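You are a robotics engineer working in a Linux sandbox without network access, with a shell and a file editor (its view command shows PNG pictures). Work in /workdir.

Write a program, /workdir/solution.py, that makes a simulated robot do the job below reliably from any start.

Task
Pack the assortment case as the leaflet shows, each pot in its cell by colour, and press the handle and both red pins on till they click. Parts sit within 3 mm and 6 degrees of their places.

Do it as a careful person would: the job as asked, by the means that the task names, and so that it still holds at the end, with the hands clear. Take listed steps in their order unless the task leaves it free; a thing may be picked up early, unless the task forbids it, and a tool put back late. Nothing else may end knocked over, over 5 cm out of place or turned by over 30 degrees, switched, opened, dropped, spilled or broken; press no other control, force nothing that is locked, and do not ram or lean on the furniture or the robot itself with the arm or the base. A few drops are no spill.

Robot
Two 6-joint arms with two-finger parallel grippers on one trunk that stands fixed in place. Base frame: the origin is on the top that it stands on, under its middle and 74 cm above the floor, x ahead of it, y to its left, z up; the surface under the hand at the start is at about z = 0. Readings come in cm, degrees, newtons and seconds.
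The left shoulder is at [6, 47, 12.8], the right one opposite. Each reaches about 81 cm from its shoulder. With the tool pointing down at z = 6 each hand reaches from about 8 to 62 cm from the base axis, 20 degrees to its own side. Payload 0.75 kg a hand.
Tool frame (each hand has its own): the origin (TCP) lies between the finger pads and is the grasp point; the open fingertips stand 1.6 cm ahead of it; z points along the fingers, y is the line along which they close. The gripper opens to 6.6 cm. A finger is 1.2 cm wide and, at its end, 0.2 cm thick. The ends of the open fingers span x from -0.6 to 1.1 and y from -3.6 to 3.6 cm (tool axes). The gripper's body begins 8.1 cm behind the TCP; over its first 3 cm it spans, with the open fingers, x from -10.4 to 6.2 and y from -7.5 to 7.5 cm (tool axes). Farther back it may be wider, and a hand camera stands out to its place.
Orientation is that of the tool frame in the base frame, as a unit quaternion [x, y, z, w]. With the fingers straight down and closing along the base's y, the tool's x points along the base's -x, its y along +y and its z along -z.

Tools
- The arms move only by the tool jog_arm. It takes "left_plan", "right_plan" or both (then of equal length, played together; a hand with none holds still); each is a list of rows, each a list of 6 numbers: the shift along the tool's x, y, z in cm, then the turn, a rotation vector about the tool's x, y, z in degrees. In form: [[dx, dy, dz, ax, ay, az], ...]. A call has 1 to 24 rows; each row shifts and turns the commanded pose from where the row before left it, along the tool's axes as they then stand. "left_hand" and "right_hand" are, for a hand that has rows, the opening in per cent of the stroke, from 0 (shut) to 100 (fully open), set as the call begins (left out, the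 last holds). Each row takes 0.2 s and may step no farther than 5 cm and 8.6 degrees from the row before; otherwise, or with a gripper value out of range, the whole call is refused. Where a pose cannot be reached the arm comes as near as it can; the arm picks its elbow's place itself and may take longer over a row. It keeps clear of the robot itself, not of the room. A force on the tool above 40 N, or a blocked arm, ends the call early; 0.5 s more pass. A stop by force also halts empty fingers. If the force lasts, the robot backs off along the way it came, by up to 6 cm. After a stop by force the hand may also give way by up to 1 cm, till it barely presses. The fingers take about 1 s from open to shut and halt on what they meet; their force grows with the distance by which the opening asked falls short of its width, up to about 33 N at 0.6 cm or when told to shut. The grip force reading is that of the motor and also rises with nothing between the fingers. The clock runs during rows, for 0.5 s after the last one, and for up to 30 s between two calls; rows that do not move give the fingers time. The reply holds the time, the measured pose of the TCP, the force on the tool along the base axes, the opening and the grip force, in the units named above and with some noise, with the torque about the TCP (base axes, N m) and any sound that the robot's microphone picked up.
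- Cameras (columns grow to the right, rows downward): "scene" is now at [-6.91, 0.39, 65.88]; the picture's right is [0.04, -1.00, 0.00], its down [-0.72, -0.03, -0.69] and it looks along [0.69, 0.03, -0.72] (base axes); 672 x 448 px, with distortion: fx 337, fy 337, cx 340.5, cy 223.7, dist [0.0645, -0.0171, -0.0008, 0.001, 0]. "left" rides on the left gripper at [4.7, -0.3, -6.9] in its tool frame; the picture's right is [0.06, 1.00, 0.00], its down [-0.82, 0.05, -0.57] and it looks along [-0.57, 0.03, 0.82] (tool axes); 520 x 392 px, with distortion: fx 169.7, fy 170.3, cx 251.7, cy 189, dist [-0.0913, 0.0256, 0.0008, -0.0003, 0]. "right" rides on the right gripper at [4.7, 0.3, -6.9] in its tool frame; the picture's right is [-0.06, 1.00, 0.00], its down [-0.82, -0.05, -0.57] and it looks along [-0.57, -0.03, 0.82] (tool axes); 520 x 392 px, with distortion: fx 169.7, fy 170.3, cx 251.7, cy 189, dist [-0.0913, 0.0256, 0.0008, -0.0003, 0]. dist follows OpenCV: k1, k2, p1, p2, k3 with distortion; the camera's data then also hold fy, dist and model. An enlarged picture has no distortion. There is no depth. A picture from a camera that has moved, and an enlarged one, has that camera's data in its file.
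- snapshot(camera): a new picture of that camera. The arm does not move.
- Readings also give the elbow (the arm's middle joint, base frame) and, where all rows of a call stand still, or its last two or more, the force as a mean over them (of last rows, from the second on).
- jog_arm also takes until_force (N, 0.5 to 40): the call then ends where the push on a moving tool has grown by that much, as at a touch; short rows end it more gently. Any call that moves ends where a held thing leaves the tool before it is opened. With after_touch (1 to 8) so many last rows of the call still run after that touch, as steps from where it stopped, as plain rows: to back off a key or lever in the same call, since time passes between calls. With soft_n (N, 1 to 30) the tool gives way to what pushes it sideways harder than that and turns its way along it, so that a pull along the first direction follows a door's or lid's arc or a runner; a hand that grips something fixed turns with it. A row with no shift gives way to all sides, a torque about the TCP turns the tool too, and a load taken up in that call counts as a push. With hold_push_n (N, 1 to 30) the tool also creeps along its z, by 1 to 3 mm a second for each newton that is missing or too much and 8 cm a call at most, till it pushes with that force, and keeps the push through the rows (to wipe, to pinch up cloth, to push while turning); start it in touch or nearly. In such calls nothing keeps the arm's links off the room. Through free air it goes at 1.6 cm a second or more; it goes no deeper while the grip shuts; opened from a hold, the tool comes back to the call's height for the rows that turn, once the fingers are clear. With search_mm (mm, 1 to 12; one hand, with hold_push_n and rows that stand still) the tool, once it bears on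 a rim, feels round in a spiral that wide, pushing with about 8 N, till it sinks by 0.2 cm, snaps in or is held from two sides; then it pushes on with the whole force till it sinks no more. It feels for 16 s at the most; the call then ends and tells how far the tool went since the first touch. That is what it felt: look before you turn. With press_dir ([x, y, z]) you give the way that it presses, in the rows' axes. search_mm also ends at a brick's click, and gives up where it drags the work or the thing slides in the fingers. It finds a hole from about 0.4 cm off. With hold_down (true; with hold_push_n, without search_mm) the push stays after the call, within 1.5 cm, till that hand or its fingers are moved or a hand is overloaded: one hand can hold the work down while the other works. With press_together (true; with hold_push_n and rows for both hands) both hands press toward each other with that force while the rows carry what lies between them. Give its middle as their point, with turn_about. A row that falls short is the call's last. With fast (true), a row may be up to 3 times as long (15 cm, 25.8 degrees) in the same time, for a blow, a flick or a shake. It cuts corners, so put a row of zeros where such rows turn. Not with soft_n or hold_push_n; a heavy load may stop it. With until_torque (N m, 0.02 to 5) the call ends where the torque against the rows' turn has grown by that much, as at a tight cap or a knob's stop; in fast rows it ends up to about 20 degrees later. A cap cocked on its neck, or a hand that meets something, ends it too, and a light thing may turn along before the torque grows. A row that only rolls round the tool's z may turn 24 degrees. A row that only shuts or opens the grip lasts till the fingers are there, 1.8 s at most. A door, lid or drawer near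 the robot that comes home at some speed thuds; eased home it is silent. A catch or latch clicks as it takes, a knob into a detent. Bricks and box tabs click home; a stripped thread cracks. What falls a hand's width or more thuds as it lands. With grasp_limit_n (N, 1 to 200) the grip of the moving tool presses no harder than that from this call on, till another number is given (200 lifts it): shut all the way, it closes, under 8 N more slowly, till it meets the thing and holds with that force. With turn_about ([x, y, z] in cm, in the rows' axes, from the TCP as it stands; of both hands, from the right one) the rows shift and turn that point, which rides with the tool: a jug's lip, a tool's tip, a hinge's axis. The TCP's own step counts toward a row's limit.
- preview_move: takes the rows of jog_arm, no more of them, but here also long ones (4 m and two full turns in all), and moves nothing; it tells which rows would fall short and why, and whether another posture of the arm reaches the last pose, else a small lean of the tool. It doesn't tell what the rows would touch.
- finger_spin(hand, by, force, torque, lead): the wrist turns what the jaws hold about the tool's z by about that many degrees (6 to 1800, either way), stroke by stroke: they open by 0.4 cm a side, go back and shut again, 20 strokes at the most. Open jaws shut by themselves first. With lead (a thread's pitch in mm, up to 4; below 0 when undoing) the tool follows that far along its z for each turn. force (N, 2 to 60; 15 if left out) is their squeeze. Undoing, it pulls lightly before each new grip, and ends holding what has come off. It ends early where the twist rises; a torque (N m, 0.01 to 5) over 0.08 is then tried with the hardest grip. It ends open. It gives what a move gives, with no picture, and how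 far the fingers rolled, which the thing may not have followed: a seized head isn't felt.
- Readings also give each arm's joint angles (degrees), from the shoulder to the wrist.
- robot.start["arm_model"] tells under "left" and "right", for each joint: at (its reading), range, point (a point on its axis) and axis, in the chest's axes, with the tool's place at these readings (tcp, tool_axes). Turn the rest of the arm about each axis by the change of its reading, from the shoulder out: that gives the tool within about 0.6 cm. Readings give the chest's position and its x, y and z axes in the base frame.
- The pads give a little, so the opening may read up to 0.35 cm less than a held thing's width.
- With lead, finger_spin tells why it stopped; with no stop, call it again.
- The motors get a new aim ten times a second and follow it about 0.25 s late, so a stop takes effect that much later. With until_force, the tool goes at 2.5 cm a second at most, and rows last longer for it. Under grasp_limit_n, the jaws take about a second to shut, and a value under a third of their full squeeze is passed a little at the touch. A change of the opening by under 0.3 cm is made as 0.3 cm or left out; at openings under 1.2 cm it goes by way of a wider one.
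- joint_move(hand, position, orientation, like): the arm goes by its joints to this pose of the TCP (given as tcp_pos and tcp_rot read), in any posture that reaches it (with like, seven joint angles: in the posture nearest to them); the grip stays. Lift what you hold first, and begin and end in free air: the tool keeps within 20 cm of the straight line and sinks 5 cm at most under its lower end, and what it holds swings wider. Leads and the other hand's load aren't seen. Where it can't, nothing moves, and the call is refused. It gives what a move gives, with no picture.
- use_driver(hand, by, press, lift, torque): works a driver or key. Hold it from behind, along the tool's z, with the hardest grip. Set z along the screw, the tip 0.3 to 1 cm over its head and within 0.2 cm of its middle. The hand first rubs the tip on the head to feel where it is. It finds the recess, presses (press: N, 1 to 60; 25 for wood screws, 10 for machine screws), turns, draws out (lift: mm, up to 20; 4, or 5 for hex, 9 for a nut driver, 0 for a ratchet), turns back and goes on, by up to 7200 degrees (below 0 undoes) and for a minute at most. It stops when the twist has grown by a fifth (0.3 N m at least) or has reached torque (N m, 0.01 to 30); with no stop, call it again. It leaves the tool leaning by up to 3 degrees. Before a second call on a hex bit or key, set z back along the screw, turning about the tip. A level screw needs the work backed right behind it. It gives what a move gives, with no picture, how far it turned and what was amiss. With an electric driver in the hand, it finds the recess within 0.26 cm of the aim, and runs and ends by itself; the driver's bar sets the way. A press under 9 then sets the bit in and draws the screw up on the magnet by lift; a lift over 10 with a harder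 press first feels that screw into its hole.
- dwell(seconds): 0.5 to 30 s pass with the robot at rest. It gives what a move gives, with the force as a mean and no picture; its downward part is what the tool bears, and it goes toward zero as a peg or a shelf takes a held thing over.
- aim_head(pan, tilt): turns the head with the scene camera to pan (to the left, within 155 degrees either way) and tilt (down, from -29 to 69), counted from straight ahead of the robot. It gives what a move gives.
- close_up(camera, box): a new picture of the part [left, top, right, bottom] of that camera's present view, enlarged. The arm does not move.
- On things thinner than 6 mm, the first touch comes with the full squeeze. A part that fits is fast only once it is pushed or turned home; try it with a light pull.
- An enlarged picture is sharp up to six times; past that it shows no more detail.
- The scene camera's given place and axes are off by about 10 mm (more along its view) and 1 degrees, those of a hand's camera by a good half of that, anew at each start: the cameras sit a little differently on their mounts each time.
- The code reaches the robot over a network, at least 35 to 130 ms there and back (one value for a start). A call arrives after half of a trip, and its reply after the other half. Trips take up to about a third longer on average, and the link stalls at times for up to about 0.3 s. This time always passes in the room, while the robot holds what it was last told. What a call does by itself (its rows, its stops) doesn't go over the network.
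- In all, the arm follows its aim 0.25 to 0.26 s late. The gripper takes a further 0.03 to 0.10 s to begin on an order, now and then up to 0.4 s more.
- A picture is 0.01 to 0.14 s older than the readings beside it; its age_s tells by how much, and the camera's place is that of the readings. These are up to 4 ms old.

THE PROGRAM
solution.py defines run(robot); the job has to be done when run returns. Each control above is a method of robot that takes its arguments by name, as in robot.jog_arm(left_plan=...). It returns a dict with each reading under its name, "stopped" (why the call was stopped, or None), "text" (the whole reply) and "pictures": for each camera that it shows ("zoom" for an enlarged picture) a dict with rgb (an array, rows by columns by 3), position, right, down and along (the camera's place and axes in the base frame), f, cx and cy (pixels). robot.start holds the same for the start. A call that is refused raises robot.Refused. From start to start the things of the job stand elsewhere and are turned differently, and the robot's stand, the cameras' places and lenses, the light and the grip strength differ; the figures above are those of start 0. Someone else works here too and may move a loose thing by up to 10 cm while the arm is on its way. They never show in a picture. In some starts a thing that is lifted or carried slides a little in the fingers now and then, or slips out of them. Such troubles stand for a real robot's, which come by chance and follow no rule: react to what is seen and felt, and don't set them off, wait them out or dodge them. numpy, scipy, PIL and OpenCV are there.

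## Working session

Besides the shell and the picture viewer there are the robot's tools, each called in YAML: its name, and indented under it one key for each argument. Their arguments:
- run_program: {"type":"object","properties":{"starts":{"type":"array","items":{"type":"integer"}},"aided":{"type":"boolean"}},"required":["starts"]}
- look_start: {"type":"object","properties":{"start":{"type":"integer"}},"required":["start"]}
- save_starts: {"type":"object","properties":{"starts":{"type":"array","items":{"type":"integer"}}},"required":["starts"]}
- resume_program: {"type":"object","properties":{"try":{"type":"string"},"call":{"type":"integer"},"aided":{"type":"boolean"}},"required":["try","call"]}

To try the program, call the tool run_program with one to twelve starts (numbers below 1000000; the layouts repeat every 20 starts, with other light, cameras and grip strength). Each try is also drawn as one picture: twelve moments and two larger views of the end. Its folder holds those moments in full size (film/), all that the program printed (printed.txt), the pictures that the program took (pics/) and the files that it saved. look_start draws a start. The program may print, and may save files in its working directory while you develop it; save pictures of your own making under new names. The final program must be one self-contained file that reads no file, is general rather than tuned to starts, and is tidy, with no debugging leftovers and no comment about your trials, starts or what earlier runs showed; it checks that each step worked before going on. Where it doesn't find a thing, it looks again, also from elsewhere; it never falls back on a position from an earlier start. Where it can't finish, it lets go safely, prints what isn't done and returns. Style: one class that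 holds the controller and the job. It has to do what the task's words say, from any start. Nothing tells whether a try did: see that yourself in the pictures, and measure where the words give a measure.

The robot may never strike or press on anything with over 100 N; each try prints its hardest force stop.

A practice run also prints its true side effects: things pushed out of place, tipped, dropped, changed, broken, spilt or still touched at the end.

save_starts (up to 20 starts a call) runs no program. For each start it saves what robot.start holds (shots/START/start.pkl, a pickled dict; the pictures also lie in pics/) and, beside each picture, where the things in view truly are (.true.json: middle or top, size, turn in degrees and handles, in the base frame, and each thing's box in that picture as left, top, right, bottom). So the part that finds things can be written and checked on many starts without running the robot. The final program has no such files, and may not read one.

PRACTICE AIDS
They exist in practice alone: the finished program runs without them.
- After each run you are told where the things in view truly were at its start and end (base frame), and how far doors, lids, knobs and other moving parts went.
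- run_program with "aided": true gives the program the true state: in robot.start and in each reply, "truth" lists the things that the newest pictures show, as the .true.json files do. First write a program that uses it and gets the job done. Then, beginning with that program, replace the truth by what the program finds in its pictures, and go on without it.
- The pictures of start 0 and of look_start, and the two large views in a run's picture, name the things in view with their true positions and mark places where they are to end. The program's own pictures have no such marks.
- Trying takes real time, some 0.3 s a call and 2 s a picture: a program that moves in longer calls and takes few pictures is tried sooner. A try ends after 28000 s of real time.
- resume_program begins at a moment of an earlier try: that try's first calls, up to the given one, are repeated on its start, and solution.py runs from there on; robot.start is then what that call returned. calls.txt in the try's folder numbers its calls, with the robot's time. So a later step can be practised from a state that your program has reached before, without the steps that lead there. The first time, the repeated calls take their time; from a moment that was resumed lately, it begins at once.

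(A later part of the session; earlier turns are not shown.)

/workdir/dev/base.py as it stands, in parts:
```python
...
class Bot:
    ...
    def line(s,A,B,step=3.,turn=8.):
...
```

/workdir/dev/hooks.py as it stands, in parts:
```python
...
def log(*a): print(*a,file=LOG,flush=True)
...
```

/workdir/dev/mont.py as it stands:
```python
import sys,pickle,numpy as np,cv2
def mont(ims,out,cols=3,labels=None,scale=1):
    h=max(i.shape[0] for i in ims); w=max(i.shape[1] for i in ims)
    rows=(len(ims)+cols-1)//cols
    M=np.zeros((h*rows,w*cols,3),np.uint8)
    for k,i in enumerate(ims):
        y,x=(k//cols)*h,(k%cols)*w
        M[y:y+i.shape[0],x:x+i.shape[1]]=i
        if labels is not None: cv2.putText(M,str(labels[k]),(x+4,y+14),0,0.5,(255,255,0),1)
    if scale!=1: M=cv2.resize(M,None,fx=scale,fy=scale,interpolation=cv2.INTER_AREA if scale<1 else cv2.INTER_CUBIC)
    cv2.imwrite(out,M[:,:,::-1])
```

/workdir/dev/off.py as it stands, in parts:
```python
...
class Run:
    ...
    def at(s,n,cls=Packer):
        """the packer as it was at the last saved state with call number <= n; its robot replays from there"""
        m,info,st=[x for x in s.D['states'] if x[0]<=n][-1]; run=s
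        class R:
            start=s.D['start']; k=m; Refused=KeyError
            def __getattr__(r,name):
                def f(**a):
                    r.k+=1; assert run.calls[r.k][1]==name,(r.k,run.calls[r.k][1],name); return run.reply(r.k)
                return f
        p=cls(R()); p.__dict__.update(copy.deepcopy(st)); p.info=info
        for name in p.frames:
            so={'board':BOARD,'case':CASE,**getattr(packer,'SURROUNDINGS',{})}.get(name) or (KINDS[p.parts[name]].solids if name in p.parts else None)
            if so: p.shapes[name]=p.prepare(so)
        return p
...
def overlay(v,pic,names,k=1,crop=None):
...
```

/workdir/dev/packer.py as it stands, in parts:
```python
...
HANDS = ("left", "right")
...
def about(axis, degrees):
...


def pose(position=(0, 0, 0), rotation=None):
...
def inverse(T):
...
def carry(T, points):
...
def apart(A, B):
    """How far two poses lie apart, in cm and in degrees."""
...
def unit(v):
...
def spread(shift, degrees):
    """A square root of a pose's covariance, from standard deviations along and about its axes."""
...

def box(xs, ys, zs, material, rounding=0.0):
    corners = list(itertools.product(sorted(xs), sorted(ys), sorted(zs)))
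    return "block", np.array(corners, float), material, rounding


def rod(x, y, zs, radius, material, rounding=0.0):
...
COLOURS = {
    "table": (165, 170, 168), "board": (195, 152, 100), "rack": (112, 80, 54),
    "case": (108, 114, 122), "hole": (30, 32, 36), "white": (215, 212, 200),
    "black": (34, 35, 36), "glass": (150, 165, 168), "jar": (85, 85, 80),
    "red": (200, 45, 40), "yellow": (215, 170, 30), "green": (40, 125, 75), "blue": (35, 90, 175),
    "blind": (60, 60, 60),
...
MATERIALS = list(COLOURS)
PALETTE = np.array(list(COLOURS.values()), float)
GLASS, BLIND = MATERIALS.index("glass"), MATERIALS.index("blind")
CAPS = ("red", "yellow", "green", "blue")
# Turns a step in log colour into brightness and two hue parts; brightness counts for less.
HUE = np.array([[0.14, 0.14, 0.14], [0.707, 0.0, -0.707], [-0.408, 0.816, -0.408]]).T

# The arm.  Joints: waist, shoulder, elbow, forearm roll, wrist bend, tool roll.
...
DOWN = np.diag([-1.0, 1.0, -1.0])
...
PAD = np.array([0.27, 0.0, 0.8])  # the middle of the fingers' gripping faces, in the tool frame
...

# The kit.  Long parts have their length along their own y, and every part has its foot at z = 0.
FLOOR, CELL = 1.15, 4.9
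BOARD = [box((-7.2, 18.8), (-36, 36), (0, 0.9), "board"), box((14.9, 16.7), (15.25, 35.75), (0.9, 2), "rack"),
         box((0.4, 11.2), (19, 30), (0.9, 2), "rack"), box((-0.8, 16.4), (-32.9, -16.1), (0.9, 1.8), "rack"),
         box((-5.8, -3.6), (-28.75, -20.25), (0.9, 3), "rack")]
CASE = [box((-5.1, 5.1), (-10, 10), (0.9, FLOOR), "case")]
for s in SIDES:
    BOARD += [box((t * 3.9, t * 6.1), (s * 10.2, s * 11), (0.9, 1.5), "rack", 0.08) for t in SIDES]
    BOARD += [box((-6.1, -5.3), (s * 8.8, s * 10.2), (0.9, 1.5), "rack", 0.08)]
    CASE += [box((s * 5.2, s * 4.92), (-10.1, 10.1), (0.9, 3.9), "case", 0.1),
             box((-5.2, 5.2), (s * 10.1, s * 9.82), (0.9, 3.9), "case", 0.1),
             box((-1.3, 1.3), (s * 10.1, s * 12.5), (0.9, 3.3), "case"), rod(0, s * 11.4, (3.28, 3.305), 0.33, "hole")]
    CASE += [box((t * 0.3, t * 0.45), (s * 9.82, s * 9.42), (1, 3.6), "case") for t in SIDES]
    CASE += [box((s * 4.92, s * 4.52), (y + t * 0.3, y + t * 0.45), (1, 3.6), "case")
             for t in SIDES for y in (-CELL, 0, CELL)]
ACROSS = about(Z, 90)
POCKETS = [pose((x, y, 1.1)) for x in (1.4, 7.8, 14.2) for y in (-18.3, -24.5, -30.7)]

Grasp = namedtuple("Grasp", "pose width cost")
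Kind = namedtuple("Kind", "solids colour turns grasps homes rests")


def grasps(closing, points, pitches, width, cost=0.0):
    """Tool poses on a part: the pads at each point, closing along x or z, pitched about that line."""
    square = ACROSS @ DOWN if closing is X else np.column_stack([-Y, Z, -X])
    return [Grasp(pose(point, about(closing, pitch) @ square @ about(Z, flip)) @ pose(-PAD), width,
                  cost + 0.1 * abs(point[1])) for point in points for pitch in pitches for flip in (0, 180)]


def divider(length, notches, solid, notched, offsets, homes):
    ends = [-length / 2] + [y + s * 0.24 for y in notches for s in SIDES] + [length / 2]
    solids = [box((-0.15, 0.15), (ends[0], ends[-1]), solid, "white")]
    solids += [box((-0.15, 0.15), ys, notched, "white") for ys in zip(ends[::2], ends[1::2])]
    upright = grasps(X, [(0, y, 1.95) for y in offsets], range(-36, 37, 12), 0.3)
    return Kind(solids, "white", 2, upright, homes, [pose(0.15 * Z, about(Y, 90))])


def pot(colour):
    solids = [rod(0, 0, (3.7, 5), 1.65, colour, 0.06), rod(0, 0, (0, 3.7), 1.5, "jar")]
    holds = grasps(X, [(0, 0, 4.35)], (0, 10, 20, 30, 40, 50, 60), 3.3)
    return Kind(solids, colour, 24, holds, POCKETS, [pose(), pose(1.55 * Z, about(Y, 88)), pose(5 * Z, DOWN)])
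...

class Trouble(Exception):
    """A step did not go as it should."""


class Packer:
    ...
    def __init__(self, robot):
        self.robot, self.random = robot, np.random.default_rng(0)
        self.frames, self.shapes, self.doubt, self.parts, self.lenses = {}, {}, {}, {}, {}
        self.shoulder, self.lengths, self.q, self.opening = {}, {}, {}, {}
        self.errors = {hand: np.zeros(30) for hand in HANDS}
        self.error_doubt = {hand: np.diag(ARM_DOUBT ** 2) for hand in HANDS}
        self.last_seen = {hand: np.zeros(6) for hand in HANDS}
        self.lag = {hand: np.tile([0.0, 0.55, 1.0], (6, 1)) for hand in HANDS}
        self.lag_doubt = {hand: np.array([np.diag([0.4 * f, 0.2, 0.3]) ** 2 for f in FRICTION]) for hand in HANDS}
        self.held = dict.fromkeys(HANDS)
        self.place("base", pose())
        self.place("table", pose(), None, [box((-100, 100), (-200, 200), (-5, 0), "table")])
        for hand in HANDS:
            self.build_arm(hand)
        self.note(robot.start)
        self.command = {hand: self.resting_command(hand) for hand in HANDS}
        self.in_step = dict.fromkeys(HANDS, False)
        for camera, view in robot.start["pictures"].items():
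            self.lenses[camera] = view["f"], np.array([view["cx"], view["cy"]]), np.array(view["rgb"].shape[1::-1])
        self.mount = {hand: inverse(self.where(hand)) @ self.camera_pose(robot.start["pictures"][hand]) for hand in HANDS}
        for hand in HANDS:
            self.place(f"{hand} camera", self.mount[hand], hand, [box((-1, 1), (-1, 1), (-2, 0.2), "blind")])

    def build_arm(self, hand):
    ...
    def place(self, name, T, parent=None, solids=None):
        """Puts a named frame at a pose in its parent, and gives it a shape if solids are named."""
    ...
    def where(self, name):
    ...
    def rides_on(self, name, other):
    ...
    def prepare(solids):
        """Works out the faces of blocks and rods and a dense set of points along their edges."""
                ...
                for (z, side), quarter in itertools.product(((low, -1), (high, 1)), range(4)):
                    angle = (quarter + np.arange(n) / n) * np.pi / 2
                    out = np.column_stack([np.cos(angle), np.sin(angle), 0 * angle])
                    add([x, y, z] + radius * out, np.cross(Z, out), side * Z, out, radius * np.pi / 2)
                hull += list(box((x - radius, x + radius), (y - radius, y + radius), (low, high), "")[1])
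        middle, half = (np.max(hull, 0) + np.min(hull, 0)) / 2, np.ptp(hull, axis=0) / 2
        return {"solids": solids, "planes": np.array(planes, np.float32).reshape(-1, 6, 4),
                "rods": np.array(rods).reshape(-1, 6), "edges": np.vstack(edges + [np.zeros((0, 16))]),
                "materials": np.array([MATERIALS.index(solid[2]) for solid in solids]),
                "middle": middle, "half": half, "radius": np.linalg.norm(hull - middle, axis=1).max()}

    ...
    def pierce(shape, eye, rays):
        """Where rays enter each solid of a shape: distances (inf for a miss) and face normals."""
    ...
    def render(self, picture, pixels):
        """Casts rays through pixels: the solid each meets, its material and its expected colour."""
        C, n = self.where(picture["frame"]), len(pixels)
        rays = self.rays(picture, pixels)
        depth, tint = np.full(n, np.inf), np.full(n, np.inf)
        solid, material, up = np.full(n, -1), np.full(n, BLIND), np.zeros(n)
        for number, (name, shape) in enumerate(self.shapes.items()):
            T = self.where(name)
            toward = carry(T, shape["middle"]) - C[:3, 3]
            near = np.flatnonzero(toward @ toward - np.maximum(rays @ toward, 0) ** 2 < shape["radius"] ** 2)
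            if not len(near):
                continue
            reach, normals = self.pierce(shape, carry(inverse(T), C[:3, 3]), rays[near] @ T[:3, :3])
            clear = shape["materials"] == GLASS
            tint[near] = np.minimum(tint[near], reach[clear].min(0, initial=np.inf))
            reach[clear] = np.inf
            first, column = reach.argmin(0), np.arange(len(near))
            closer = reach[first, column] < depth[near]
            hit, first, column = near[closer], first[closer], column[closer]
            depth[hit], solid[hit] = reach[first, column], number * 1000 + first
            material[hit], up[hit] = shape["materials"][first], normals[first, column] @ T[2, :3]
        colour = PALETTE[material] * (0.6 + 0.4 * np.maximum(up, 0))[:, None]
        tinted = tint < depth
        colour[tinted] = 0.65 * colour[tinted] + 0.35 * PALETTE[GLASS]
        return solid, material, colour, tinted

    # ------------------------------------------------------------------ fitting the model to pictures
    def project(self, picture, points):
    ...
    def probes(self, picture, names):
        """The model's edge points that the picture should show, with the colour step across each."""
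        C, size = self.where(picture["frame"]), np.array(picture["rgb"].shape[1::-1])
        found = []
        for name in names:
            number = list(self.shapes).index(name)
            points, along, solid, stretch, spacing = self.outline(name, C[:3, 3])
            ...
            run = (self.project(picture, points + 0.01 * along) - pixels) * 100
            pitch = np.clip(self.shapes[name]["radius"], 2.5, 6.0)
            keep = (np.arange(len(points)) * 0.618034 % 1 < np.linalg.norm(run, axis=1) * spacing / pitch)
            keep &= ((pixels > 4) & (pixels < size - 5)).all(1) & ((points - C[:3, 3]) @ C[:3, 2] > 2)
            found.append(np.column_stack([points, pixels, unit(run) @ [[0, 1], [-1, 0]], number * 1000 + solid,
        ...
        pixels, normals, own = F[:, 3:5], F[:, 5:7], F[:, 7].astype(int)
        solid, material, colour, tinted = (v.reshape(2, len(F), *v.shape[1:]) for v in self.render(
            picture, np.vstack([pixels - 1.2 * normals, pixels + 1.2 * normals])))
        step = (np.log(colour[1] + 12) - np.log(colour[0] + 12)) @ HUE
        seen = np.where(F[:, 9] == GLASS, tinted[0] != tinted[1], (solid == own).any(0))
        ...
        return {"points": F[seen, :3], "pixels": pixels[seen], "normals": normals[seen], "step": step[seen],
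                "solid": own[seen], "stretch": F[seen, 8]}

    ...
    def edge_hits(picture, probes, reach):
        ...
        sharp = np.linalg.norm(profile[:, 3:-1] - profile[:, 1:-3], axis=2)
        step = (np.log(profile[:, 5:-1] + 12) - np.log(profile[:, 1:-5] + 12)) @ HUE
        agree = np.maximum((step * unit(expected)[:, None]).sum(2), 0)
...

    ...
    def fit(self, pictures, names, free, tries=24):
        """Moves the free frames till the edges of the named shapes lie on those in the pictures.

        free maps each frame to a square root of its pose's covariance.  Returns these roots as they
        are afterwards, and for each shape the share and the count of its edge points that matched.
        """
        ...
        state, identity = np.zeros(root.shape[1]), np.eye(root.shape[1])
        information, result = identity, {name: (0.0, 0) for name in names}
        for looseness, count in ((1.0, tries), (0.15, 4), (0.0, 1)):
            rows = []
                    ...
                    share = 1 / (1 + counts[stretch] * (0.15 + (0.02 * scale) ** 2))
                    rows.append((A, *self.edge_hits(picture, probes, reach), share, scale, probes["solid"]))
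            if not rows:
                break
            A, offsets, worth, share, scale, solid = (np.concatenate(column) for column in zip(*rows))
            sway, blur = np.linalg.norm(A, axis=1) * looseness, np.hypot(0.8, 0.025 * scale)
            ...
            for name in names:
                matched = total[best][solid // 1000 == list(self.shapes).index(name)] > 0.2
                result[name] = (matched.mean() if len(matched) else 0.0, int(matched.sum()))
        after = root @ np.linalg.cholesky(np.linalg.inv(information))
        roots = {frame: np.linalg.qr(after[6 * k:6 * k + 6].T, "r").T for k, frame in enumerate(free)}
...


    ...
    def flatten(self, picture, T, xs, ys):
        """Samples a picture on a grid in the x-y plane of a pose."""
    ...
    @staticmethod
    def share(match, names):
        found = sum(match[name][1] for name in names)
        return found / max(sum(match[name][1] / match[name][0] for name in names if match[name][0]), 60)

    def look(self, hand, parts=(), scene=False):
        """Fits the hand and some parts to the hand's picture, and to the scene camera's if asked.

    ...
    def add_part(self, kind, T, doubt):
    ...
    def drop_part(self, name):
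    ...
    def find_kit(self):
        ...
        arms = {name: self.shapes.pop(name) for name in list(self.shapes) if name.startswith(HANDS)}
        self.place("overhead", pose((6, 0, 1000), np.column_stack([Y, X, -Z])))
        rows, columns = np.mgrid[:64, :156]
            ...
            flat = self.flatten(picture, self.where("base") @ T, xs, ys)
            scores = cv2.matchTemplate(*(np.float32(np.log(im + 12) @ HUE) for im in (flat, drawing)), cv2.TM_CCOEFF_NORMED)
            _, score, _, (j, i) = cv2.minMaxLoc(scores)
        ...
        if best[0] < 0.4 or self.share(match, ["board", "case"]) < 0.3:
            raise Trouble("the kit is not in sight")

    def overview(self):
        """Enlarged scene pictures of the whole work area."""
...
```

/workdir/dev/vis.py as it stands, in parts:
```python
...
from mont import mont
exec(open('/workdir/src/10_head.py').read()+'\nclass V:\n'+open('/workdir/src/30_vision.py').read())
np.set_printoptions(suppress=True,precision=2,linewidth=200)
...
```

View /tmp/a.png

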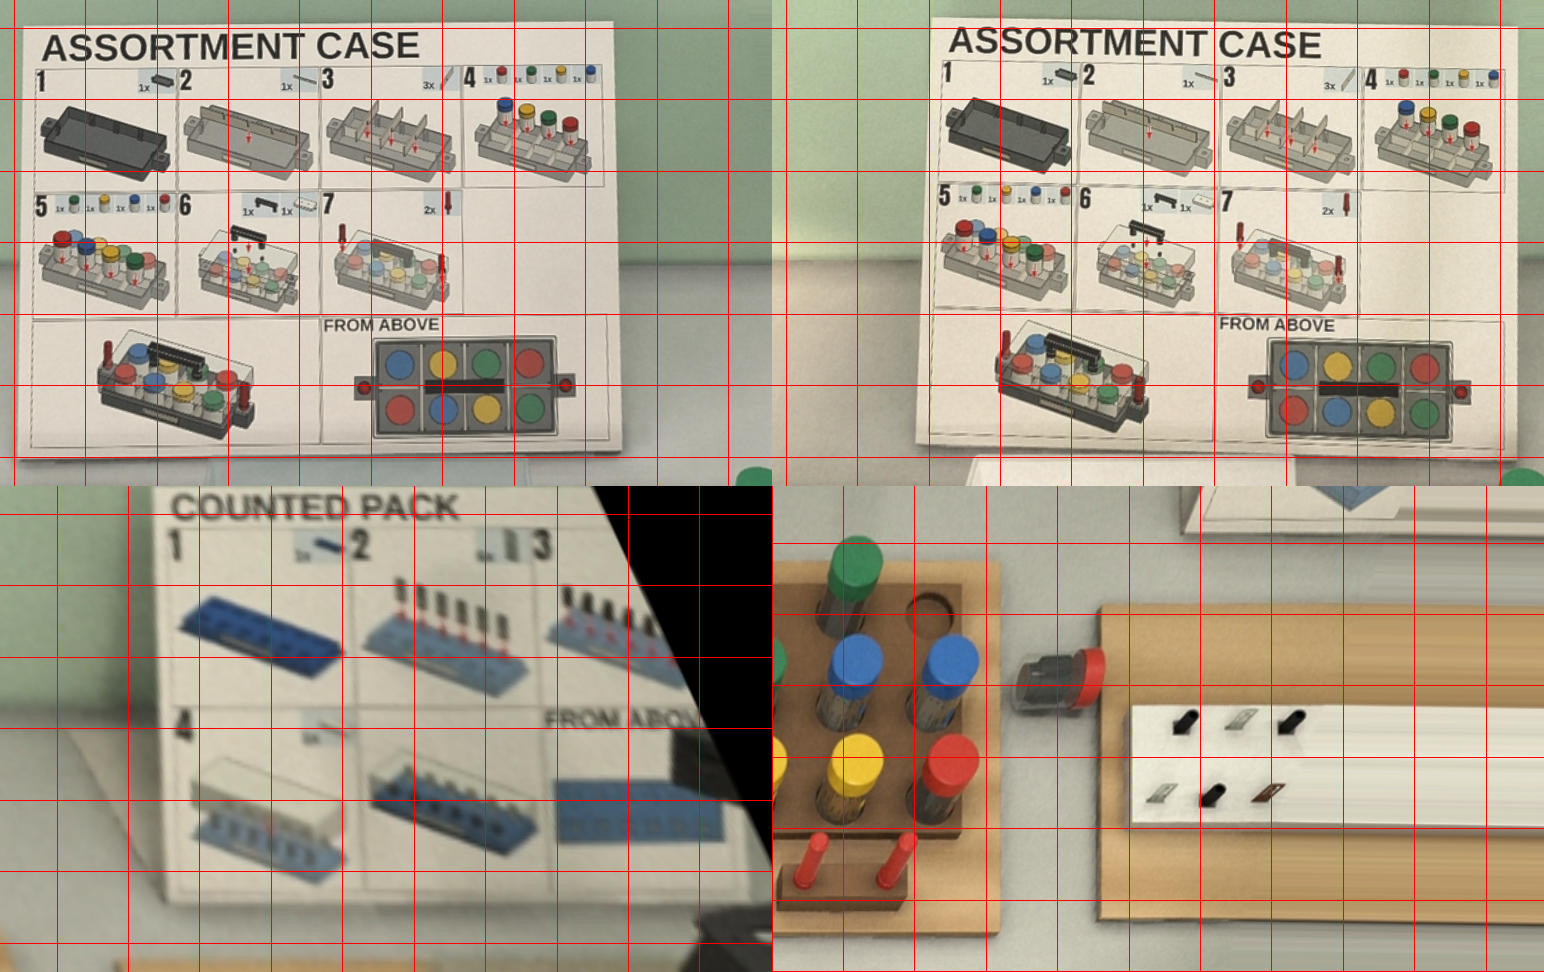

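```bash
cd /workdir; python3 - <<'E'
import re
s=open('src/15_kit.py').read()
i=s.index('class Trouble')
head='''
# The kit.  Long parts have their length along their own y, and every part has its foot at z = 0.
FLOOR, RIM, LUG, CELL, PIN_HOLE = 1.3, 3.9, 3.35, 4.9, 11.4
BOARD = [box((-7.2, 18.8), (-36, 36), (0, 0.9), "board"), box((14.9, 16.7), (15.25, 35.75), (0.9, 2), "rack"),
         box((0.4, 11.2), (19, 30), (0.9, 2), "rack"), box((-0.8, 16.4), (-32.9, -16.1), (0.9, 1.8), "rack"),
         box((-5.8, -3.6), (-28.75, -20.25), (0.9, 3), "rack")]
CASE = [box((-5.1, 5.1), (-10, 10), (0.9, FLOOR), "case")]
for s in SIDES:
    BOARD += [box((t * 3.9, t * 6.1), (s * 10.2, s * 11), (0.9, 1.5), "rack", 0.08) for t in SIDES]
    BOARD += [box((-6.1, -5.3), (s * 8.8, s * 10.2), (0.9, 1.5), "rack", 0.08),
              rod(-4.2, 24.5 + s * 3.6, (0.9, 1.5), 0.35, "rack")]
    CASE += [box((s * 5.2, s * 4.92), (-10.1, 10.1), (0.9, RIM), "case", 0.1),
             box((-5.2, 5.2), (s * 10.1, s * 9.82), (0.9, RIM), "case", 0.1),
             box((-1.3, 1.3), (s * 10.1, s * 12.5), (0.9, LUG), "case"),
             rod(0, s * PIN_HOLE, (LUG - 0.02, LUG + 0.005), 0.33, "hole")]
    CASE += [box((t * 0.3, t * 0.45), (s * 9.82, s * 9.42), (1, 3.6), "case") for t in SIDES]
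    CASE += [box((s * 4.92, s * 4.52), (y + t * 0.3, y + t * 0.45), (1, 3.6), "case")
             for t in SIDES for y in (-CELL, 0, CELL)]
ACROSS = about(Z, 90)
POCKETS = [pose((x, y, 1.1)) for x in (1.4, 7.8, 14.2) for y in (-18.3, -24.5, -30.7)]
CELLS = [pose((x, y, FLOOR)) for x in (2.48, -2.48) for y in (7.38, 2.45, -2.45, -7.38)]
# The leaflet, about the middle of its view from above: x runs up the sheet and z out of it.
LEAFLET = [box((-5, 25), (-11.3, 31.3), (-1, 0.3), "blind")]
LEAFLET_LEAN, LEAFLET_HEIGHT = about(Y, -62.5), 4.35
LEAFLET_DISCS = np.array([(x, y) for x in (1.55, -1.55) for y in (4.57, 1.52, -1.52, -4.57)])
# The next bench place, which the hands keep out of.
NEIGHBOUR = [box((-6.4, 15.6), (-110, -42.9), (0, 0.9), "board"), box((-6.4, 15.6), (-110, -44.8), (0.9, 3), "blind"),
             ("block", np.array([(x + z / 2, y, z) for x in (20, 22) for y in (-95, -47.5) for z in (0, 27)]), "blind", 0.0)]

# A grasp is "final" if the part can be fitted with it.  A part looks the same after any of its "turns"
# about z; "anchor" is the middle of what has its colour; "homes" are its places in the racks, and
# "rests" the ways in which it lies about.
Grasp = namedtuple("Grasp", "pose width cost final")
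Kind = namedtuple("Kind", "solids colour anchor turns grasps homes rests")
Route = namedtuple("Route", "cost hand grasp pick passing goal")


def grasps(closing, points, pitches, width, final=False):
    """Tool poses on a part: the pads at each point, closing along x or z, pitched about that line."""
    square = ACROSS @ DOWN if closing is X else np.column_stack([-Y, Z, -X])
    return [Grasp(pose(point, about(closing, pitch) @ square @ about(Z, flip)) @ pose(-PAD), width,
                  0.1 * abs(point[1]), final) for point in points for pitch in pitches for flip in (0, 180)]


def divider(length, notches, solid, notched, offsets, homes):
    ends = [-length / 2] + [y + s * 0.24 for y in notches for s in SIDES] + [length / 2]
    solids = [box((-0.15, 0.15), (ends[0], ends[-1]), solid, "white")]
    solids += [box((-0.15, 0.15), ys, notched, "white") for ys in zip(ends[::2], ends[1::2])]
    holds = grasps(X, [(0, y, 1.95) for y in offsets], range(-36, 37, 12), 0.3, final=True)
    holds += grasps(Z, [(0.62, s * (length / 2 - 1.8), 1.2) for s in SIDES], [0], 2.4)
    return Kind(solids, "white", 1.2 * Z, 2, holds, homes, [pose(0.15 * Z, about(Y, 90)), pose()])


def pot(colour):
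    solids = [rod(0, 0, (3.7, 5), 1.64, colour, 0.06), rod(0, 0, (0, 3.7), 1.57, "glass"),
              rod(0, 0, (0.4, 3.7), 1.25, "jar")]
    holds = grasps(X, [4.35 * Z], range(0, 41, 10), 3.3, final=True) + grasps(X, [4.35 * Z], (50, 60), 3.3)
    holds += grasps(X, [1.9 * Z], (75, 90, 105, 120, 160), 3.15)
    rests = [pose(), pose(1.55 * Z, about(Y, 88)), pose(1.55 * Z, about(Y, 78)), pose(5 * Z, DOWN)]
    return Kind(solids, colour, 4.35 * Z, 24, holds, POCKETS, rests)


def handle():
    solids = [box((-0.8, 0.8), (-4.5, 4.5), (2.2, 3.6), "black", 0.25)]
    solids += [rod(0, s * 3.6, (0, 2.2), 0.78, "black") for s in SIDES]
    holds = grasps(X, [2.9 * Z], range(0, 31, 10), 1.6, final=True) + grasps(X, [(0, 3.4, 2.2)], (180, 200, 220), 1.6)
    for s in SIDES:
        holds += grasps(Z, [(0.3, s * 3.6, 1.8)], (0, s * 15, s * 30), 3.6)
    rests = [pose(), pose(0.8 * Z, about(Y, 90)), pose(1.5 * Z, about(Y, 115)), pose(3.6 * Z, DOWN)]
    return Kind(solids, "black", 2.5 * Z, 2, holds, [pose((-4.2, 24.5, 0.9))], rests)


def lid():
    solids = [box((-5.55, 5.55), (-10.45, 10.45), (0, 3.6), "glass", 0.1)]
    solids += [box((-1.3, 1.3), (s * 10.45, s * 12.5), (0, 0.5), "glass") for s in SIDES]
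    solids += [rod(0, s * 3.6, (3.6, 4.5), 0.4, "case", 0.06) for s in SIDES]
    holds = grasps(X, [6.5 * Z], range(0, 31, 10), 1.6, final=True)
    return Kind(solids, "case", np.array([0, 3.6, 4.1]), 2, holds, [pose((12.8, 0, 0.9))], [pose()])


def pin():
    solids = [rod(0, 0, (2.35, 6.4), 0.6, "red", 0.15), rod(0, 0, (1.9, 2.35), 0.75, "red"),
              rod(0, 0, (0, 1.9), 0.3, "red")]
    holds = grasps(X, [5.8 * Z], range(0, 41, 10), 1.2, final=True) + grasps(X, [(0, -0.25, 3.1)], (90, 105, 120), 1.2)
    return Kind(solids, "red", 3.8 * Z, 24, holds, [pose((-4.7, y, 1.2)) for y in (-21.7, -27.3)],
                [pose(0.7 * Z, about(Y, 90)), pose()])


KINDS = {
    "long divider": divider(19.5, (-CELL, 0, CELL), (0, 1.2), (1.2, 2.4), (0, 2.45), [pose((15.8, 25.5, 1.1))]),
    "short divider": divider(9.7, (0,), (1.2, 2.4), (0, 1.2), (2, 3),
                             [pose((5.8, y, 1.1), ACROSS) for y in (20.5, 24.5, 28.5)]),
    **{f"{colour} pot": pot(colour) for colour in CAPS}, "pin": pin(), "handle": handle(), "lid": lid(),
}


'''
s=head+s[i:]
s=s.replace('''        for hand in HANDS:
            self.build_arm(hand)
''','''        self.place("head post", pose(), "base", [rod(-3, 0, (0, 55), 5, "blind")])
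        for hand in HANDS:
            self.build_arm(hand)
''')
open('src/15_kit.py','w').write(s)

s=open('src/10_head.py').read()
s=s.replace('"black": (34, 35, 36)','"black": (42, 43, 44)')
s=s.replace('GLASS, BLIND = MATERIALS.index("glass"), MATERIALS.index("blind")','GLASS, JAR, BLIND = (MATERIALS.index(name) for name in ("glass", "jar", "blind"))')
s=s.replace('''# Turns a step in log colour into brightness and two hue parts; brightness counts for less.
HUE = np.array([[0.14, 0.14, 0.14], [0.707, 0.0, -0.707], [-0.408, 0.816, -0.408]]).T
''','')
s=s.replace('''def box(xs''','''def tone(rgb):
    """Log colour as brightness, which counts for less, and two parts of hue."""
    return np.log(rgb + 12) @ np.float32([[0.14, 0.14, 0.14], [0.707, 0, -0.707], [-0.408, 0.816, -0.408]]).T


def box(xs''')
open('src/10_head.py','w').write(s)

s=open('src/30_vision.py').read()
s=s.replace('step = (np.log(colour[1] + 12) - np.log(colour[0] + 12)) @ HUE','step = tone(colour[1]) - tone(colour[0])')
s=s.replace('step = (np.log(profile[:, 5:-1] + 12) - np.log(profile[:, 1:-5] + 12)) @ HUE','step = tone(profile[:, 5:-1]) - tone(profile[:, 1:-5])')
s=s.replace('"""Casts rays through pixels: the solid each meets, its material and its expected colour."""','"""Casts rays through pixels: the solid each meets, its material, colour, veil of glass and depth."""')
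s=s.replace('return solid, material, colour, tinted\n','return solid, material, colour, tinted, depth\n')
s=s.replace('solid, material, colour, tinted = (v.reshape','solid, material, colour, tinted, _ = (v.reshape')
s=s.replace('''            pitch = np.clip(self.shapes[name]["radius"], 2.5, 6.0)
            keep = (np.arange(len(points)) * 0.618034 % 1 < np.linalg.norm(run, axis=1) * spacing / pitch)
''','''            _, which, counts = np.unique(stretch, return_inverse=True, return_counts=True)
            covered = np.linalg.norm(run, axis=1) * spacing
            pitch = np.clip(covered * counts[which] / 7, 2 if name in self.parts else 4, 7)
            keep = np.arange(len(points)) * 0.618034 % 1 < covered / pitch
''')
s=s.replace('''"solid": own[seen], "stretch": F[seen, 8]}''','''"solid": own[seen], "stretch": F[seen, 8], "firm": ~np.isin(F[seen, 9], (GLASS, JAR))}''')
s=s.replace('''share, scale, probes["solid"]))''','''share, scale,
                                 np.where(probes["firm"], probes["solid"] // 1000, -1)))''')
s=s.replace('A, offsets, worth, share, scale, solid = (','A, offsets, worth, share, scale, owner = (')
s=s.replace('''                matched = total[best][solid // 1000 == list(self.shapes).index(name)] > 0.2
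                result[name] = (matched.mean() if len(matched) else 0.0, int(matched.sum()))
''','''                matched = total[best][owner == list(self.shapes).index(name)] > 0.2
                result[name] = np.array([matched.sum(), len(matched)])
''')
s=s.replace('{name: (0.0, 0) for name in names}','{name: np.zeros(2) for name in names}')
s=s.replace('and for each shape the share and the count of its edge points that matched.','and for each shape how many of its edge points matched, and out of how many.')
open('src/30_vision.py','w').write(s)

s=open('src/40_look.py').read()
s=s.replace('''    def share(match, names):
        found = sum(match[name][1] for name in names)
        return found / max(sum(match[name][1] / match[name][0] for name in names if match[name][0]), 60)
''','''    def share(match, names):
        """The share of some shapes' edge points that were found; a few points alone count for little."""
        found, sought = sum(match[name] for name in names)
        return found / max(sought, 24)
''')
s=s.replace('(np.float32(np.log(im + 12) @ HUE) for im in (flat, drawing))','(np.float32(tone(im)) for im in (flat, drawing))')
s=s.replace('''            raise Trouble("the kit is not in sight")
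''','''            raise Trouble("the kit is not in sight")
        self.place("neighbour", pose(), None, NEIGHBOUR)
''')
open('src/40_look.py','w').write(s)
E
cat > src/45_search.py <<'E'

    def read_leaflet(self):
        """Finds the leaflet by its view from above, and returns the colours of the cells in it."""
        picture, step = self.picture("scene", (26, 0, 8), 70), 0.1
        plane = pose((25, 0, LEAFLET_HEIGHT), LEAFLET_LEAN)
        xs, ys = np.arange(-16, 16, step), np.arange(-36, 36, step)
        flat = tone(self.flatten(picture, plane, xs, ys))
        flat -= np.median(flat[flat[..., 0] > np.percentile(flat[..., 0], 80)], axis=0)
        u, v = np.mgrid[-40:41, -70:71] * step
        discs = [np.hypot(u - x, v - y) for x, y in LEAFLET_DISCS]
        drawing = np.dstack([-0.4 * ((abs(u) < 3.45) & (abs(v) < 6.45)), 0.7 * (np.min(discs, 0) < 1)])
        features = np.dstack([flat[..., 0], np.hypot(flat[..., 1], flat[..., 2])])
        _, score, _, (j, i) = cv2.minMaxLoc(cv2.matchTemplate(np.float32(features), np.float32(drawing), cv2.TM_CCOEFF_NORMED))
        hues = [np.median(flat[i:i + 81, j:j + 141, 1:][disc < 0.6], axis=0) for disc in discs]
        likeness = unit(hues) @ unit(tone(np.array([COLOURS[colour] for colour in CAPS]))[:, 1:]).T
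        if score < 0.5 or likeness.max(1).min() < 0.8:
            raise Trouble("the leaflet cannot be read")
        eye = self.where("scene camera")[:3, 3]
        sight = carry(plane, (xs[i + 40], ys[j + 70], 0)) - eye
        self.place("leaflet", pose(eye + sight * (LEAFLET_HEIGHT - eye[2]) / sight[2], LEAFLET_LEAN), None, LEAFLET)
        return [CAPS[k] for k in likeness.argmax(1)]

    # ------------------------------------------------------------------ searching for parts

    def evidence(self, picture):
        """On a coarse grid of pixels: depth, and for each material whether it shows where the model has none."""
        small = cv2.resize(picture["rgb"], None, fx=0.5, fy=0.5, interpolation=cv2.INTER_AREA)
        pixels = np.dstack(np.indices(small.shape[:2])[::-1]) * 2 + 0.5
        _, material, colour, _, depth = (v.reshape(*small.shape[:2], *v.shape[1:])
                                         for v in self.render(picture, pixels.reshape(-1, 2)))
        seen, expected = tone(small), tone(colour)
        ground = np.isin(material, [MATERIALS.index("table"), MATERIALS.index("board")])
        seen -= np.median((seen - expected)[ground], axis=0) if ground.any() else 0
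        light = np.where(ground, np.clip((seen - expected)[..., 0], -0.3, 0.3), 0)
        seen[..., 0] -= cv2.medianBlur(np.uint8(light * 400 + 128), 61) / 400 - 0.32
        odd = np.where(material == BLIND, 0.4, np.linalg.norm(seen - expected, axis=2))
        miss = np.linalg.norm(seen[:, :, None] - tone(PALETTE), axis=3)
        votes = np.where((miss < odd[..., None]) & (miss < miss.min(2, keepdims=True) + 0.12), 1.0, -1.0)
        votes[..., JAR], votes[..., GLASS] = np.where(odd > 0.1, 0.4, -0.4), 0
        for known in np.unique(material):
            votes[cv2.dilate(np.uint8(material == known), np.ones((3, 3))) > 0, known] = 0
        return {"rays": self.rays(picture, pixels.reshape(-1, 2)).reshape(small.shape), "depth": depth, "votes": votes}

    def support(self, picture, evidence, shape, T):
        """The sum of the votes for a shape at a pose, and how many pixels could have voted for it."""
        corners = carry(T, shape["middle"] + shape["half"] * list(itertools.product(SIDES, repeat=3)))
        pixels = np.clip(self.project(picture, corners) / 2, 0, 2000).astype(int)
        window = np.s_[pixels[:, 1].min():pixels[:, 1].max() + 1, pixels[:, 0].min():pixels[:, 0].max() + 1]
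        rays, eye = evidence["rays"][window].reshape(-1, 3), self.where(picture["frame"])[:3, 3]
        reach = self.pierce(shape, carry(inverse(T), eye), rays @ T[:3, :3])[0]
        reach[shape["materials"] == GLASS] = np.inf
        shown = np.flatnonzero(reach.min(0) < evidence["depth"][window].ravel())
        materials = shape["materials"][reach.argmin(0)[shown]]
        return evidence["votes"][window].reshape(-1, len(MATERIALS))[shown, materials].sum(), (materials != JAR).sum()

    def relief(self):
        """Heights of all that a part could lie on, on a half-centimetre grid about the kit frame."""
        shapes, rows = self.shapes, np.dstack(np.indices((200, 260))[::-1]).reshape(-1, 2)
        self.shapes = {name: shape for name, shape in shapes.items() if not any(
            self.rides_on(name, hand) or name.startswith(hand) for hand in HANDS) and name != "leaflet"}
        depth = self.render({"frame": "overhead", "f": 2000, "centre": np.array([130, 100])}, rows)[4]
        self.shapes = shapes
        return 1000 - depth.reshape(200, 260) / np.sqrt(1 + ((rows - (130, 100)) ** 2).sum(1) / 4e6).reshape(200, 260)

    def lying_poses(self, kind, shape, eye, ray, relief):
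        """Poses in which a part could rest with its anchor on a line of sight."""
        poses, step = [], 15 if shape["radius"] < 8 else 5
        points = shape["edges"][::8, :3] - kind.anchor
        for rest in kind.rests:
            for yaw in range(0, 360, step) if kind.turns == 2 or abs(rest[2, 2]) < 0.99 else [0]:
                R, height = about(Z, yaw) @ rest[:3, :3], 3.0
                for _ in range(3):
                    anchor = eye + ray * (height - eye[2]) / ray[2]
                    spots = anchor + points @ R.T
                    cells = np.clip(np.round((spots[:, :2] - (6, 0)) * 2 + (100, 130)).astype(int), 0, (199, 259))
                    height += np.percentile(relief[cells[:, 0], cells[:, 1]] - spots[:, 2], 90)
                anchor = eye + ray * (height - eye[2]) / ray[2]
                if height < 9 and -28 < anchor[0] < 34 and -45 < anchor[1] < 55:
                    poses.append(pose(anchor - R @ kind.anchor, R))
        return poses

    def try_pose(self, kind, T, doubt, picture, evidence):
        """Fits a new part from a pose.  Returns its votes, or none if it does not match, and its pose."""
        name = self.add_part(kind, T, doubt)
        match = self.fit([picture], [name], {name: doubt})[1]
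        T, shape = self.where(name), self.shapes[name]
        self.drop_part(name)
        votes, area = self.support(picture, evidence, shape, T)
        return (votes if self.share(match, [name]) > 0.45 and votes > 0.3 * area else 0), T

    def spot(self, kind, picture, evidence):
        """The pose of one more part of a kind that a picture shows, in its rack or anywhere else."""
        model, shape = KINDS[kind], self.prepare(KINDS[kind].solids)
        free = [T for T in model.homes if all(
            np.linalg.norm(self.where(name)[:3, 3] - T[:3, 3]) > 1.5 for name in self.parts)]
        for T in free:
            votes, area = self.support(picture, evidence, shape, T)
            if votes > 0.2 * area:
                votes, fitted = self.try_pose(kind, T, spread((0.15, 0.15, 0.05), 1.5), picture, evidence)
                if votes and apart(T, fitted)[0] < 0.5:
                    return fitted
        mask = np.uint8(evidence["votes"][..., MATERIALS.index(model.colour)] > 0)
        _, _, stats, centres = cv2.connectedComponentsWithStats(cv2.morphologyEx(mask, cv2.MORPH_OPEN, np.ones((2, 2))))
        eye, relief, guesses = self.where(picture["frame"])[:3, 3], self.relief(), []
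        for blob in 1 + np.argsort(-stats[1:, 4])[:16]:
            ray = self.rays(picture, centres[blob] * 2 - 0.5)[0]
            area = stats[blob, 4] * (2 * eye[2] / ray[2] / picture["f"]) ** 2
            if ray[2] < -0.2 and 0.1 < area / self.coloured_area(model) < 2.5:
                poses = self.lying_poses(model, shape, eye, ray, relief)
                guesses += [(self.support(picture, evidence, shape, T)[0], T) for T in poses]
        guesses = [T for votes, T in sorted(guesses, key=lambda pair: -pair[0])[:5] if votes > 0]
        fits = [self.try_pose(kind, T, self.resting_doubt(kind, T), picture, evidence) for T in guesses]
        votes, T = max(fits, key=lambda pair: pair[0], default=(0, None))
        return T if votes else None

    @staticmethod
    def coloured_area(model):
        """About how large a patch of its colour a part shows, in square cm."""
        sizes = [np.ptp(size, axis=0) if kind == "block" else np.r_[2 * size[4], 2 * size[4], size[3] - size[2]]
                 for kind, size, material, _ in model.solids if material == model.colour]
        return sum(np.sort(size)[1:].prod() for size in sizes)

    @staticmethod
    def resting_doubt(kind, T):
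        """How far a part that was put down somehow may be from a guessed pose."""
        level = kind == "lid" or T[2, 2] > 0.99
        root = spread((0.6, 0.6, 0.3), (2, 2, 8) if level else 8)
        middle = T[:3, :3] @ KINDS[kind].anchor
        root[:3, 3:] = np.cross(np.eye(3), middle) @ root[3:, 3:]
        return block_diag(T[:3, :3].T, T[:3, :3].T) @ root
E
cat > /tmp/s.py <<'E'
import sys; sys.path.insert(0,'/workdir/dev')
from off import *
ims=[]
NAMES={'long divider':'long divider','short divider':'short divider','handle':'black case handle','lid':'clear case lid','pin':'red locking pin',**{c+' pot':c+'-lidded pot' for c in CAPS}}
for s in map(int,sys.argv[1:]):
    r=Run('008_start%d'%s); p=r.at(99); ks=sorted(r.files); p.place('neighbour',pose(),None,NEIGHBOUR)
    truth=r.D['start']['truth']+[x for c in r.D['calls'] for x in c[3].get('truth') or []]
    O=np.array([x for x in truth if x['name']=='long divider'][0]['centre'])-[15.8,25.5,2.3]
    p.robot.k=ks[6]-1; print(s,p.read_leaflet(),p.where('leaflet')[:3,3])
    pics=[r.pic(p,k) for k in ks[4:6]]
    for kind,n in (('long divider',1),('short divider',3),('red pot',2),('yellow pot',2),('green pot',2),('blue pot',2),('pin',2),('handle',1),('lid',1)):
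        t=time.time()
        for pic in (pics if kind in('long divider','short divider','handle','lid') else pics[::-1]):
            while list(p.parts.values()).count(kind)<n:
                T=p.spot(kind,pic,p.evidence(pic))
                if T is None: break
                name=p.add_part(kind,T,spread(.3,3)); c=p.middle(name)
                x=min([x for x in truth if x['name']==NAMES[kind]],key=lambda x:np.linalg.norm(np.array(x['centre'])-O-c)); e=c-(np.array(x['centre'])-O)
                tilt=np.degrees(np.arccos(min(T[2,2],1)))
                if np.linalg.norm(e)>.25 or abs(tilt-x['tilt'])>3 or x['tilt']>5: print('  ',name,c,'err',e,'tilt %.0f/%d'%(tilt,x['tilt']),'t %.1f'%(time.time()-t))
        if list(p.parts.values()).count(kind)<n: print('   MISSING',kind,time.time()-t)
    ims+= [overlay(p,pic,list(p.parts)) for pic in pics]
mont(ims,'/tmp/a.png',2,scale=1)
E
cat src/[1-8]*.py > dev/packer.py; time python3 /tmp/s.py 1 2 3 5 7 8 9 14
```

```text
1 ['blue', 'yellow', 'green', 'red', 'red', 'blue', 'yellow', 'green'] [23.9  -8.54  4.35]Traceback (most recent call last):
  File "/tmp/s.py", line 15, in <module>
    T=p.spot(kind,pic,p.evidence(pic))
                      ~~~~~~~~~~^^^^^
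  File "/workdir/dev/packer.py", line 868, in evidence
    for v in self.render(picture, pixels.reshape(-1, 2)))
             ~~~~~~~~~~~^^^^^^^^^^^^^^^^^^^^^^^^^^^^^^^^
  File "/workdir/dev/packer.py", line 544, in render
    T = self.where(name)
  File "/workdir/dev/packer.py", line 462, in where
    parent, T = self.frames[name]
                ~~~~~~~~~~~^^^^^^
KeyError: 'head post'

real	0m0.613s
user	0m0.723s
sys	0m0.085s
```

```bash
cd /workdir; python3 - <<'E'
s=open('dev/off.py').read()
s=s.replace("p=cls(R()); p.__dict__.update(copy.deepcopy(st)); p.info=info","p=cls(R()); f0=p.frames; p.__dict__.update(copy.deepcopy(st)); p.info=info; p.frames={**f0,**p.frames}")
s=s.replace("**getattr(packer,'SURROUNDINGS',{})","'leaflet':LEAFLET,'neighbour':NEIGHBOUR")
open('dev/off.py','w').write(s)
E
time python3 /tmp/s.py 1 2 3 5 7 8 9 14
```

```text
1 ['blue', 'yellow', 'green', 'red', 'red', 'blue', 'yellow', 'green'] [23.9  -8.54  4.35]
   MISSING short divider 0.8177337646484375
   red pot 2 [ -0.32 -31.72   5.83] err [-1.72 -1.02  2.23] tilt 62/0 t 0.5
   MISSING yellow pot 0.3982431888580322
   MISSING green pot 0.6197559833526611
   MISSING blue pot 0.5586187839508057
   MISSING pin 0.3703196048736572
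   handle 1 [-4.55 32.57  1.52] err [ 0.05  0.07 -0.18] tilt 88/90 t 0.5
   MISSING lid 3.3094642162323
2 ['blue', 'yellow', 'green', 'red', 'red', 'blue', 'yellow', 'green'] [ 24.21 -15.1    4.35]
   MISSING short divider 0.7044677734375
   red pot 1 [ 14.62 -39.59   1.78] err [-0.18  0.11  0.18] tilt 92/88 t 0.4
   MISSING red pot 0.8877413272857666
   MISSING yellow pot 0.42339658737182617
   MISSING green pot 0.39687085151672363
   MISSING blue pot 0.44905924797058105
   MISSING pin 0.3342127799987793
   handle 1 [-9.26 29.13  1.65] err [ 0.04  0.13 -0.15] tilt 179/180 t 0.5
   lid 1 [ -1.01 -39.32   5.25] err [-13.81 -39.32   2.05] tilt 2/0 t 4.0
3 ['blue', 'yellow', 'green', 'red', 'red', 'blue', 'yellow', 'green'] [24.58 -6.48  4.35]
   MISSING short divider 0.8411378860473633
   red pot 1 [ -1.93 -35.91   3.19] err [ 0.17 -0.11 -0.21] tilt 1/0 t 0.4
   MISSING yellow pot 0.6173527240753174
   blue pot 2 [  7.38 -36.12   3.11] err [ 0.18 -0.22 -0.29] tilt 2/0 t 0.5
   MISSING pin 0.580026388168335
   MISSING handle 1.3942418098449707
   MISSING lid 4.965020418167114
5 ['blue', 'yellow', 'green', 'red', 'red', 'blue', 'yellow', 'green'] [23.2  -9.09  4.35]
   MISSING short divider 0.6154365539550781
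   MISSING red pot 0.776115894317627
   MISSING yellow pot 0.360825777053833
   green pot 1 [ 18.29 -27.58   3.17] err [ 0.19 -0.18 -0.23] tilt 3/0 t 0.3
   MISSING green pot 0.6423416137695312
   MISSING blue pot 0.4752671718597412
   MISSING pin 0.40595054626464844
   handle 1 [-7.56 19.67  1.48] err [ 0.14 -0.03 -0.02] tilt 118/118 t 0.7
   MISSING lid 5.434293746948242
7 ['blue', 'yellow', 'green', 'red', 'red', 'blue', 'yellow', 'green'] [23.36 -8.62  4.35]
   MISSING short divider 0.5824153423309326
   red pot 2 [ -4.82 -29.82   3.55] err [-6.22  0.88 -0.05] tilt 91/0 t 0.6
   MISSING yellow pot 0.522010087966919
   MISSING green pot 0.6807401180267334
   MISSING pin 0.48015499114990234
   MISSING handle 1.451892375946045
   MISSING lid 4.588371753692627
8 ['blue', 'yellow', 'green', 'red', 'red', 'blue', 'yellow', 'green'] [24.86 -3.61  4.35]
   MISSING short divider 1.1382784843444824
   red pot 1 [  9.6  -39.3    2.04] err [-0.2   0.2   0.44] tilt 94/88 t 0.4
   MISSING red pot 0.8719966411590576
   MISSING yellow pot 0.5272345542907715
   MISSING green pot 0.48255372047424316
   blue pot 2 [  7.95 -31.08   6.85] err [ 0.15 -0.38  3.25] tilt 81/0 t 0.5
   MISSING pin 0.4128720760345459
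   handle 1 [-3.99 27.15  1.59] err [ 0.01  0.05 -0.11] tilt 89/90 t 0.7
   MISSING lid 4.240389108657837
9 ['blue', 'yellow', 'green', 'red', 'red', 'blue', 'yellow', 'green'] [ 24.06 -15.03   4.35]
   MISSING short divider 0.7328424453735352
   MISSING red pot 0.4380910396575928
   MISSING yellow pot 0.41088056564331055
   MISSING green pot 0.425229549407959
   MISSING blue pot 0.44903111457824707
   MISSING pin 0.4230196475982666
   handle 1 [-4.7  28.49  1.48] err [ 0.2   0.19 -0.22] tilt 86/90 t 0.7
   MISSING lid 2.685406446456909
14 ['blue', 'yellow', 'green', 'red', 'red', 'blue', 'yellow', 'green'] [24.22 -8.37  4.35]
   MISSING short divider 0.640521764755249
   red pot 1 [  9.47 -38.54   1.71] err [-0.13  0.06  0.11] tilt 92/88 t 0.3
   red pot 2 [  4.39 -32.86   2.73] err [ 2.99 -2.16 -0.87] tilt 79/0 t 0.6
   MISSING yellow pot 0.43917274475097656
   green pot 1 [ 23.56 -23.61   1.63] err [ 0.16 -0.01  0.03] tilt 94/88 t 0.3
   MISSING green pot 0.6542613506317139
   MISSING blue pot 0.5338246822357178
   MISSING pin 0.3329458236694336
   handle 1 [-2.7  31.22  1.72] err [-0.2   0.12  0.02] tilt 89/90 t 0.6
   MISSING lid 4.2608067989349365
real	1m9.880s
user	1m36.248s
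sys	0m2.727s
```

```bash
cd /workdir; cat > /tmp/s2.py <<'E'
import sys; sys.path.insert(0,'/workdir/dev')
from off import *
ims=[]
for s in map(int,sys.argv[1:]):
    r=Run('008_start%d'%s); p=r.at(99); ks=sorted(r.files); p.place('neighbour',pose(),None,NEIGHBOUR)
    pics=[r.pic(p,k) for k in ks[4:6]]
    for kind,pi in (('short divider',0),('yellow pot',1),('blue pot',1),('pin',1),('lid',0)):
        pic=pics[pi]; ev=p.evidence(pic); shape=p.prepare(KINDS[kind].solids)
        for T in KINDS[kind].homes:
            v,a=p.support(pic,ev,shape,T)
            if v<-.5*a and 'pot' in kind: continue
            d=spread((0.15, 0.15, 0.05), 1.5); n=p.add_part(kind,T,d); m=p.fit([pic],[n],{n:d})[1]; F=p.where(n); p.drop_part(n)
            print(s,kind,T[:2,3],v,a,m[n],p.support(pic,ev,shape,F),np.round(apart(T,F),2))
    for pic in pics:
        ev=p.evidence(pic); im=np.zeros(ev['depth'].shape+(3,),np.uint8)+128
        for m in('white','case','black','red','yellow','green','blue'): im[ev['votes'][...,MATERIALS.index(m)]>0]=COLOURS[m] if m!='case' else (255,0,255)
        ims+=[pic['rgb'].astype(np.uint8),cv2.resize(im,None,fx=2,fy=2,interpolation=0)]
mont(ims,'/tmp/a.png',2,scale=1)
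E
python3 /tmp/s2.py 1 7
```

```text
1 short divider [ 5.8 20.5] 0.0 0 [0. 0.] (np.float64(0.0), np.int64(0)) [0. 0.]
1 short divider [ 5.8 24.5] 9.0 11 [ 9 10] (np.float64(13.0), np.int64(13)) [0.07 0.61]
1 short divider [ 5.8 28.5] -82.0 266 [59 61] (np.float64(-50.0), np.int64(262)) [0.07 0.67]
1 yellow pot [  1.4 -18.3] 0.0 0 [0. 0.] (np.float64(0.0), np.int64(0)) [0. 0.]
1 yellow pot [  1.4 -24.5] 0.0 0 [0. 0.] (np.float64(0.0), np.int64(0)) [0. 0.]
1 yellow pot [  7.8 -18.3] 0.0 0 [0. 0.] (np.float64(0.0), np.int64(0)) [0. 0.]
1 yellow pot [  7.8 -24.5] 0.0 0 [0. 0.] (np.float64(0.0), np.int64(0)) [0. 0.]
1 yellow pot [ 14.2 -18.3] 0.0 0 [0. 0.] (np.float64(0.0), np.int64(0)) [0. 0.]
1 blue pot [  1.4 -18.3] 0.0 0 [0. 0.] (np.float64(0.0), np.int64(0)) [0. 0.]
1 blue pot [  1.4 -24.5] 0.0 0 [0. 0.] (np.float64(0.0), np.int64(0)) [0. 0.]
1 blue pot [  7.8 -18.3] 0.0 0 [0. 0.] (np.float64(0.0), np.int64(0)) [0. 0.]
1 blue pot [  7.8 -24.5] 0.0 0 [0. 0.] (np.float64(0.0), np.int64(0)) [0. 0.]
1 blue pot [  7.8 -30.7] 231.39999999999998 279 [41 47] (np.float64(231.0), np.int64(279)) [0.05 0.82]
1 blue pot [ 14.2 -18.3] 0.0 0 [0. 0.] (np.float64(0.0), np.int64(0)) [0. 0.]
1 pin [ -4.7 -21.7] 0.0 0 [0. 0.] (np.float64(0.0), np.int64(0)) [0. 0.]
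1 pin [ -4.7 -27.3] 0.0 0 [0. 0.] (np.float64(0.0), np.int64(0)) [0. 0.]
1 lid [12.8  0. ] 0.0 0 [0. 0.] (np.float64(0.0), np.int64(0)) [0. 0.]
7 short divider [ 5.8 20.5] 0.0 0 [0. 0.] (np.float64(0.0), np.int64(0)) [0. 0.]
7 short divider [ 5.8 24.5] 0.0 0 [0. 0.] (np.float64(0.0), np.int64(0)) [0. 0.]
7 short divider [ 5.8 28.5] 0.0 0 [0. 0.] (np.float64(0.0), np.int64(0)) [0. 0.]
7 yellow pot [  1.4 -18.3] 0.0 0 [0. 0.] (np.float64(0.0), np.int64(0)) [0. 0.]
7 yellow pot [  1.4 -24.5] -4.0 28 [6 6] (np.float64(-2.0), np.int64(26)) [0.01 0.1 ]
7 yellow pot [  7.8 -18.3] 0.0 0 [0. 0.] (np.float64(0.0), np.int64(0)) [0. 0.]
7 blue pot [  1.4 -18.3] 0.0 0 [0. 0.] (np.float64(0.0), np.int64(0)) [0. 0.]
7 blue pot [  7.8 -18.3] 0.0 0 [0. 0.] (np.float64(0.0), np.int64(0)) [0. 0.]
7 blue pot [  7.8 -24.5] 222.8 268 [45 46] (np.float64(223.4), np.int64(267)) [0.04 0.76]
7 blue pot [  7.8 -30.7] 289.0 319 [57 58] (np.float64(290.4), np.int64(318)) [0.05 0.49]
7 pin [ -4.7 -21.7] 0.0 0 [0. 0.] (np.float64(0.0), np.int64(0)) [0. 0.]
7 pin [ -4.7 -27.3] 23.0 59 [22 27] (np.float64(24.0), np.int64(58)) [0.02 0.81]
7 lid [12.8  0. ] 0.0 0 [0. 0.] (np.float64(0.0), np.int64(0)) [0. 0.]
```

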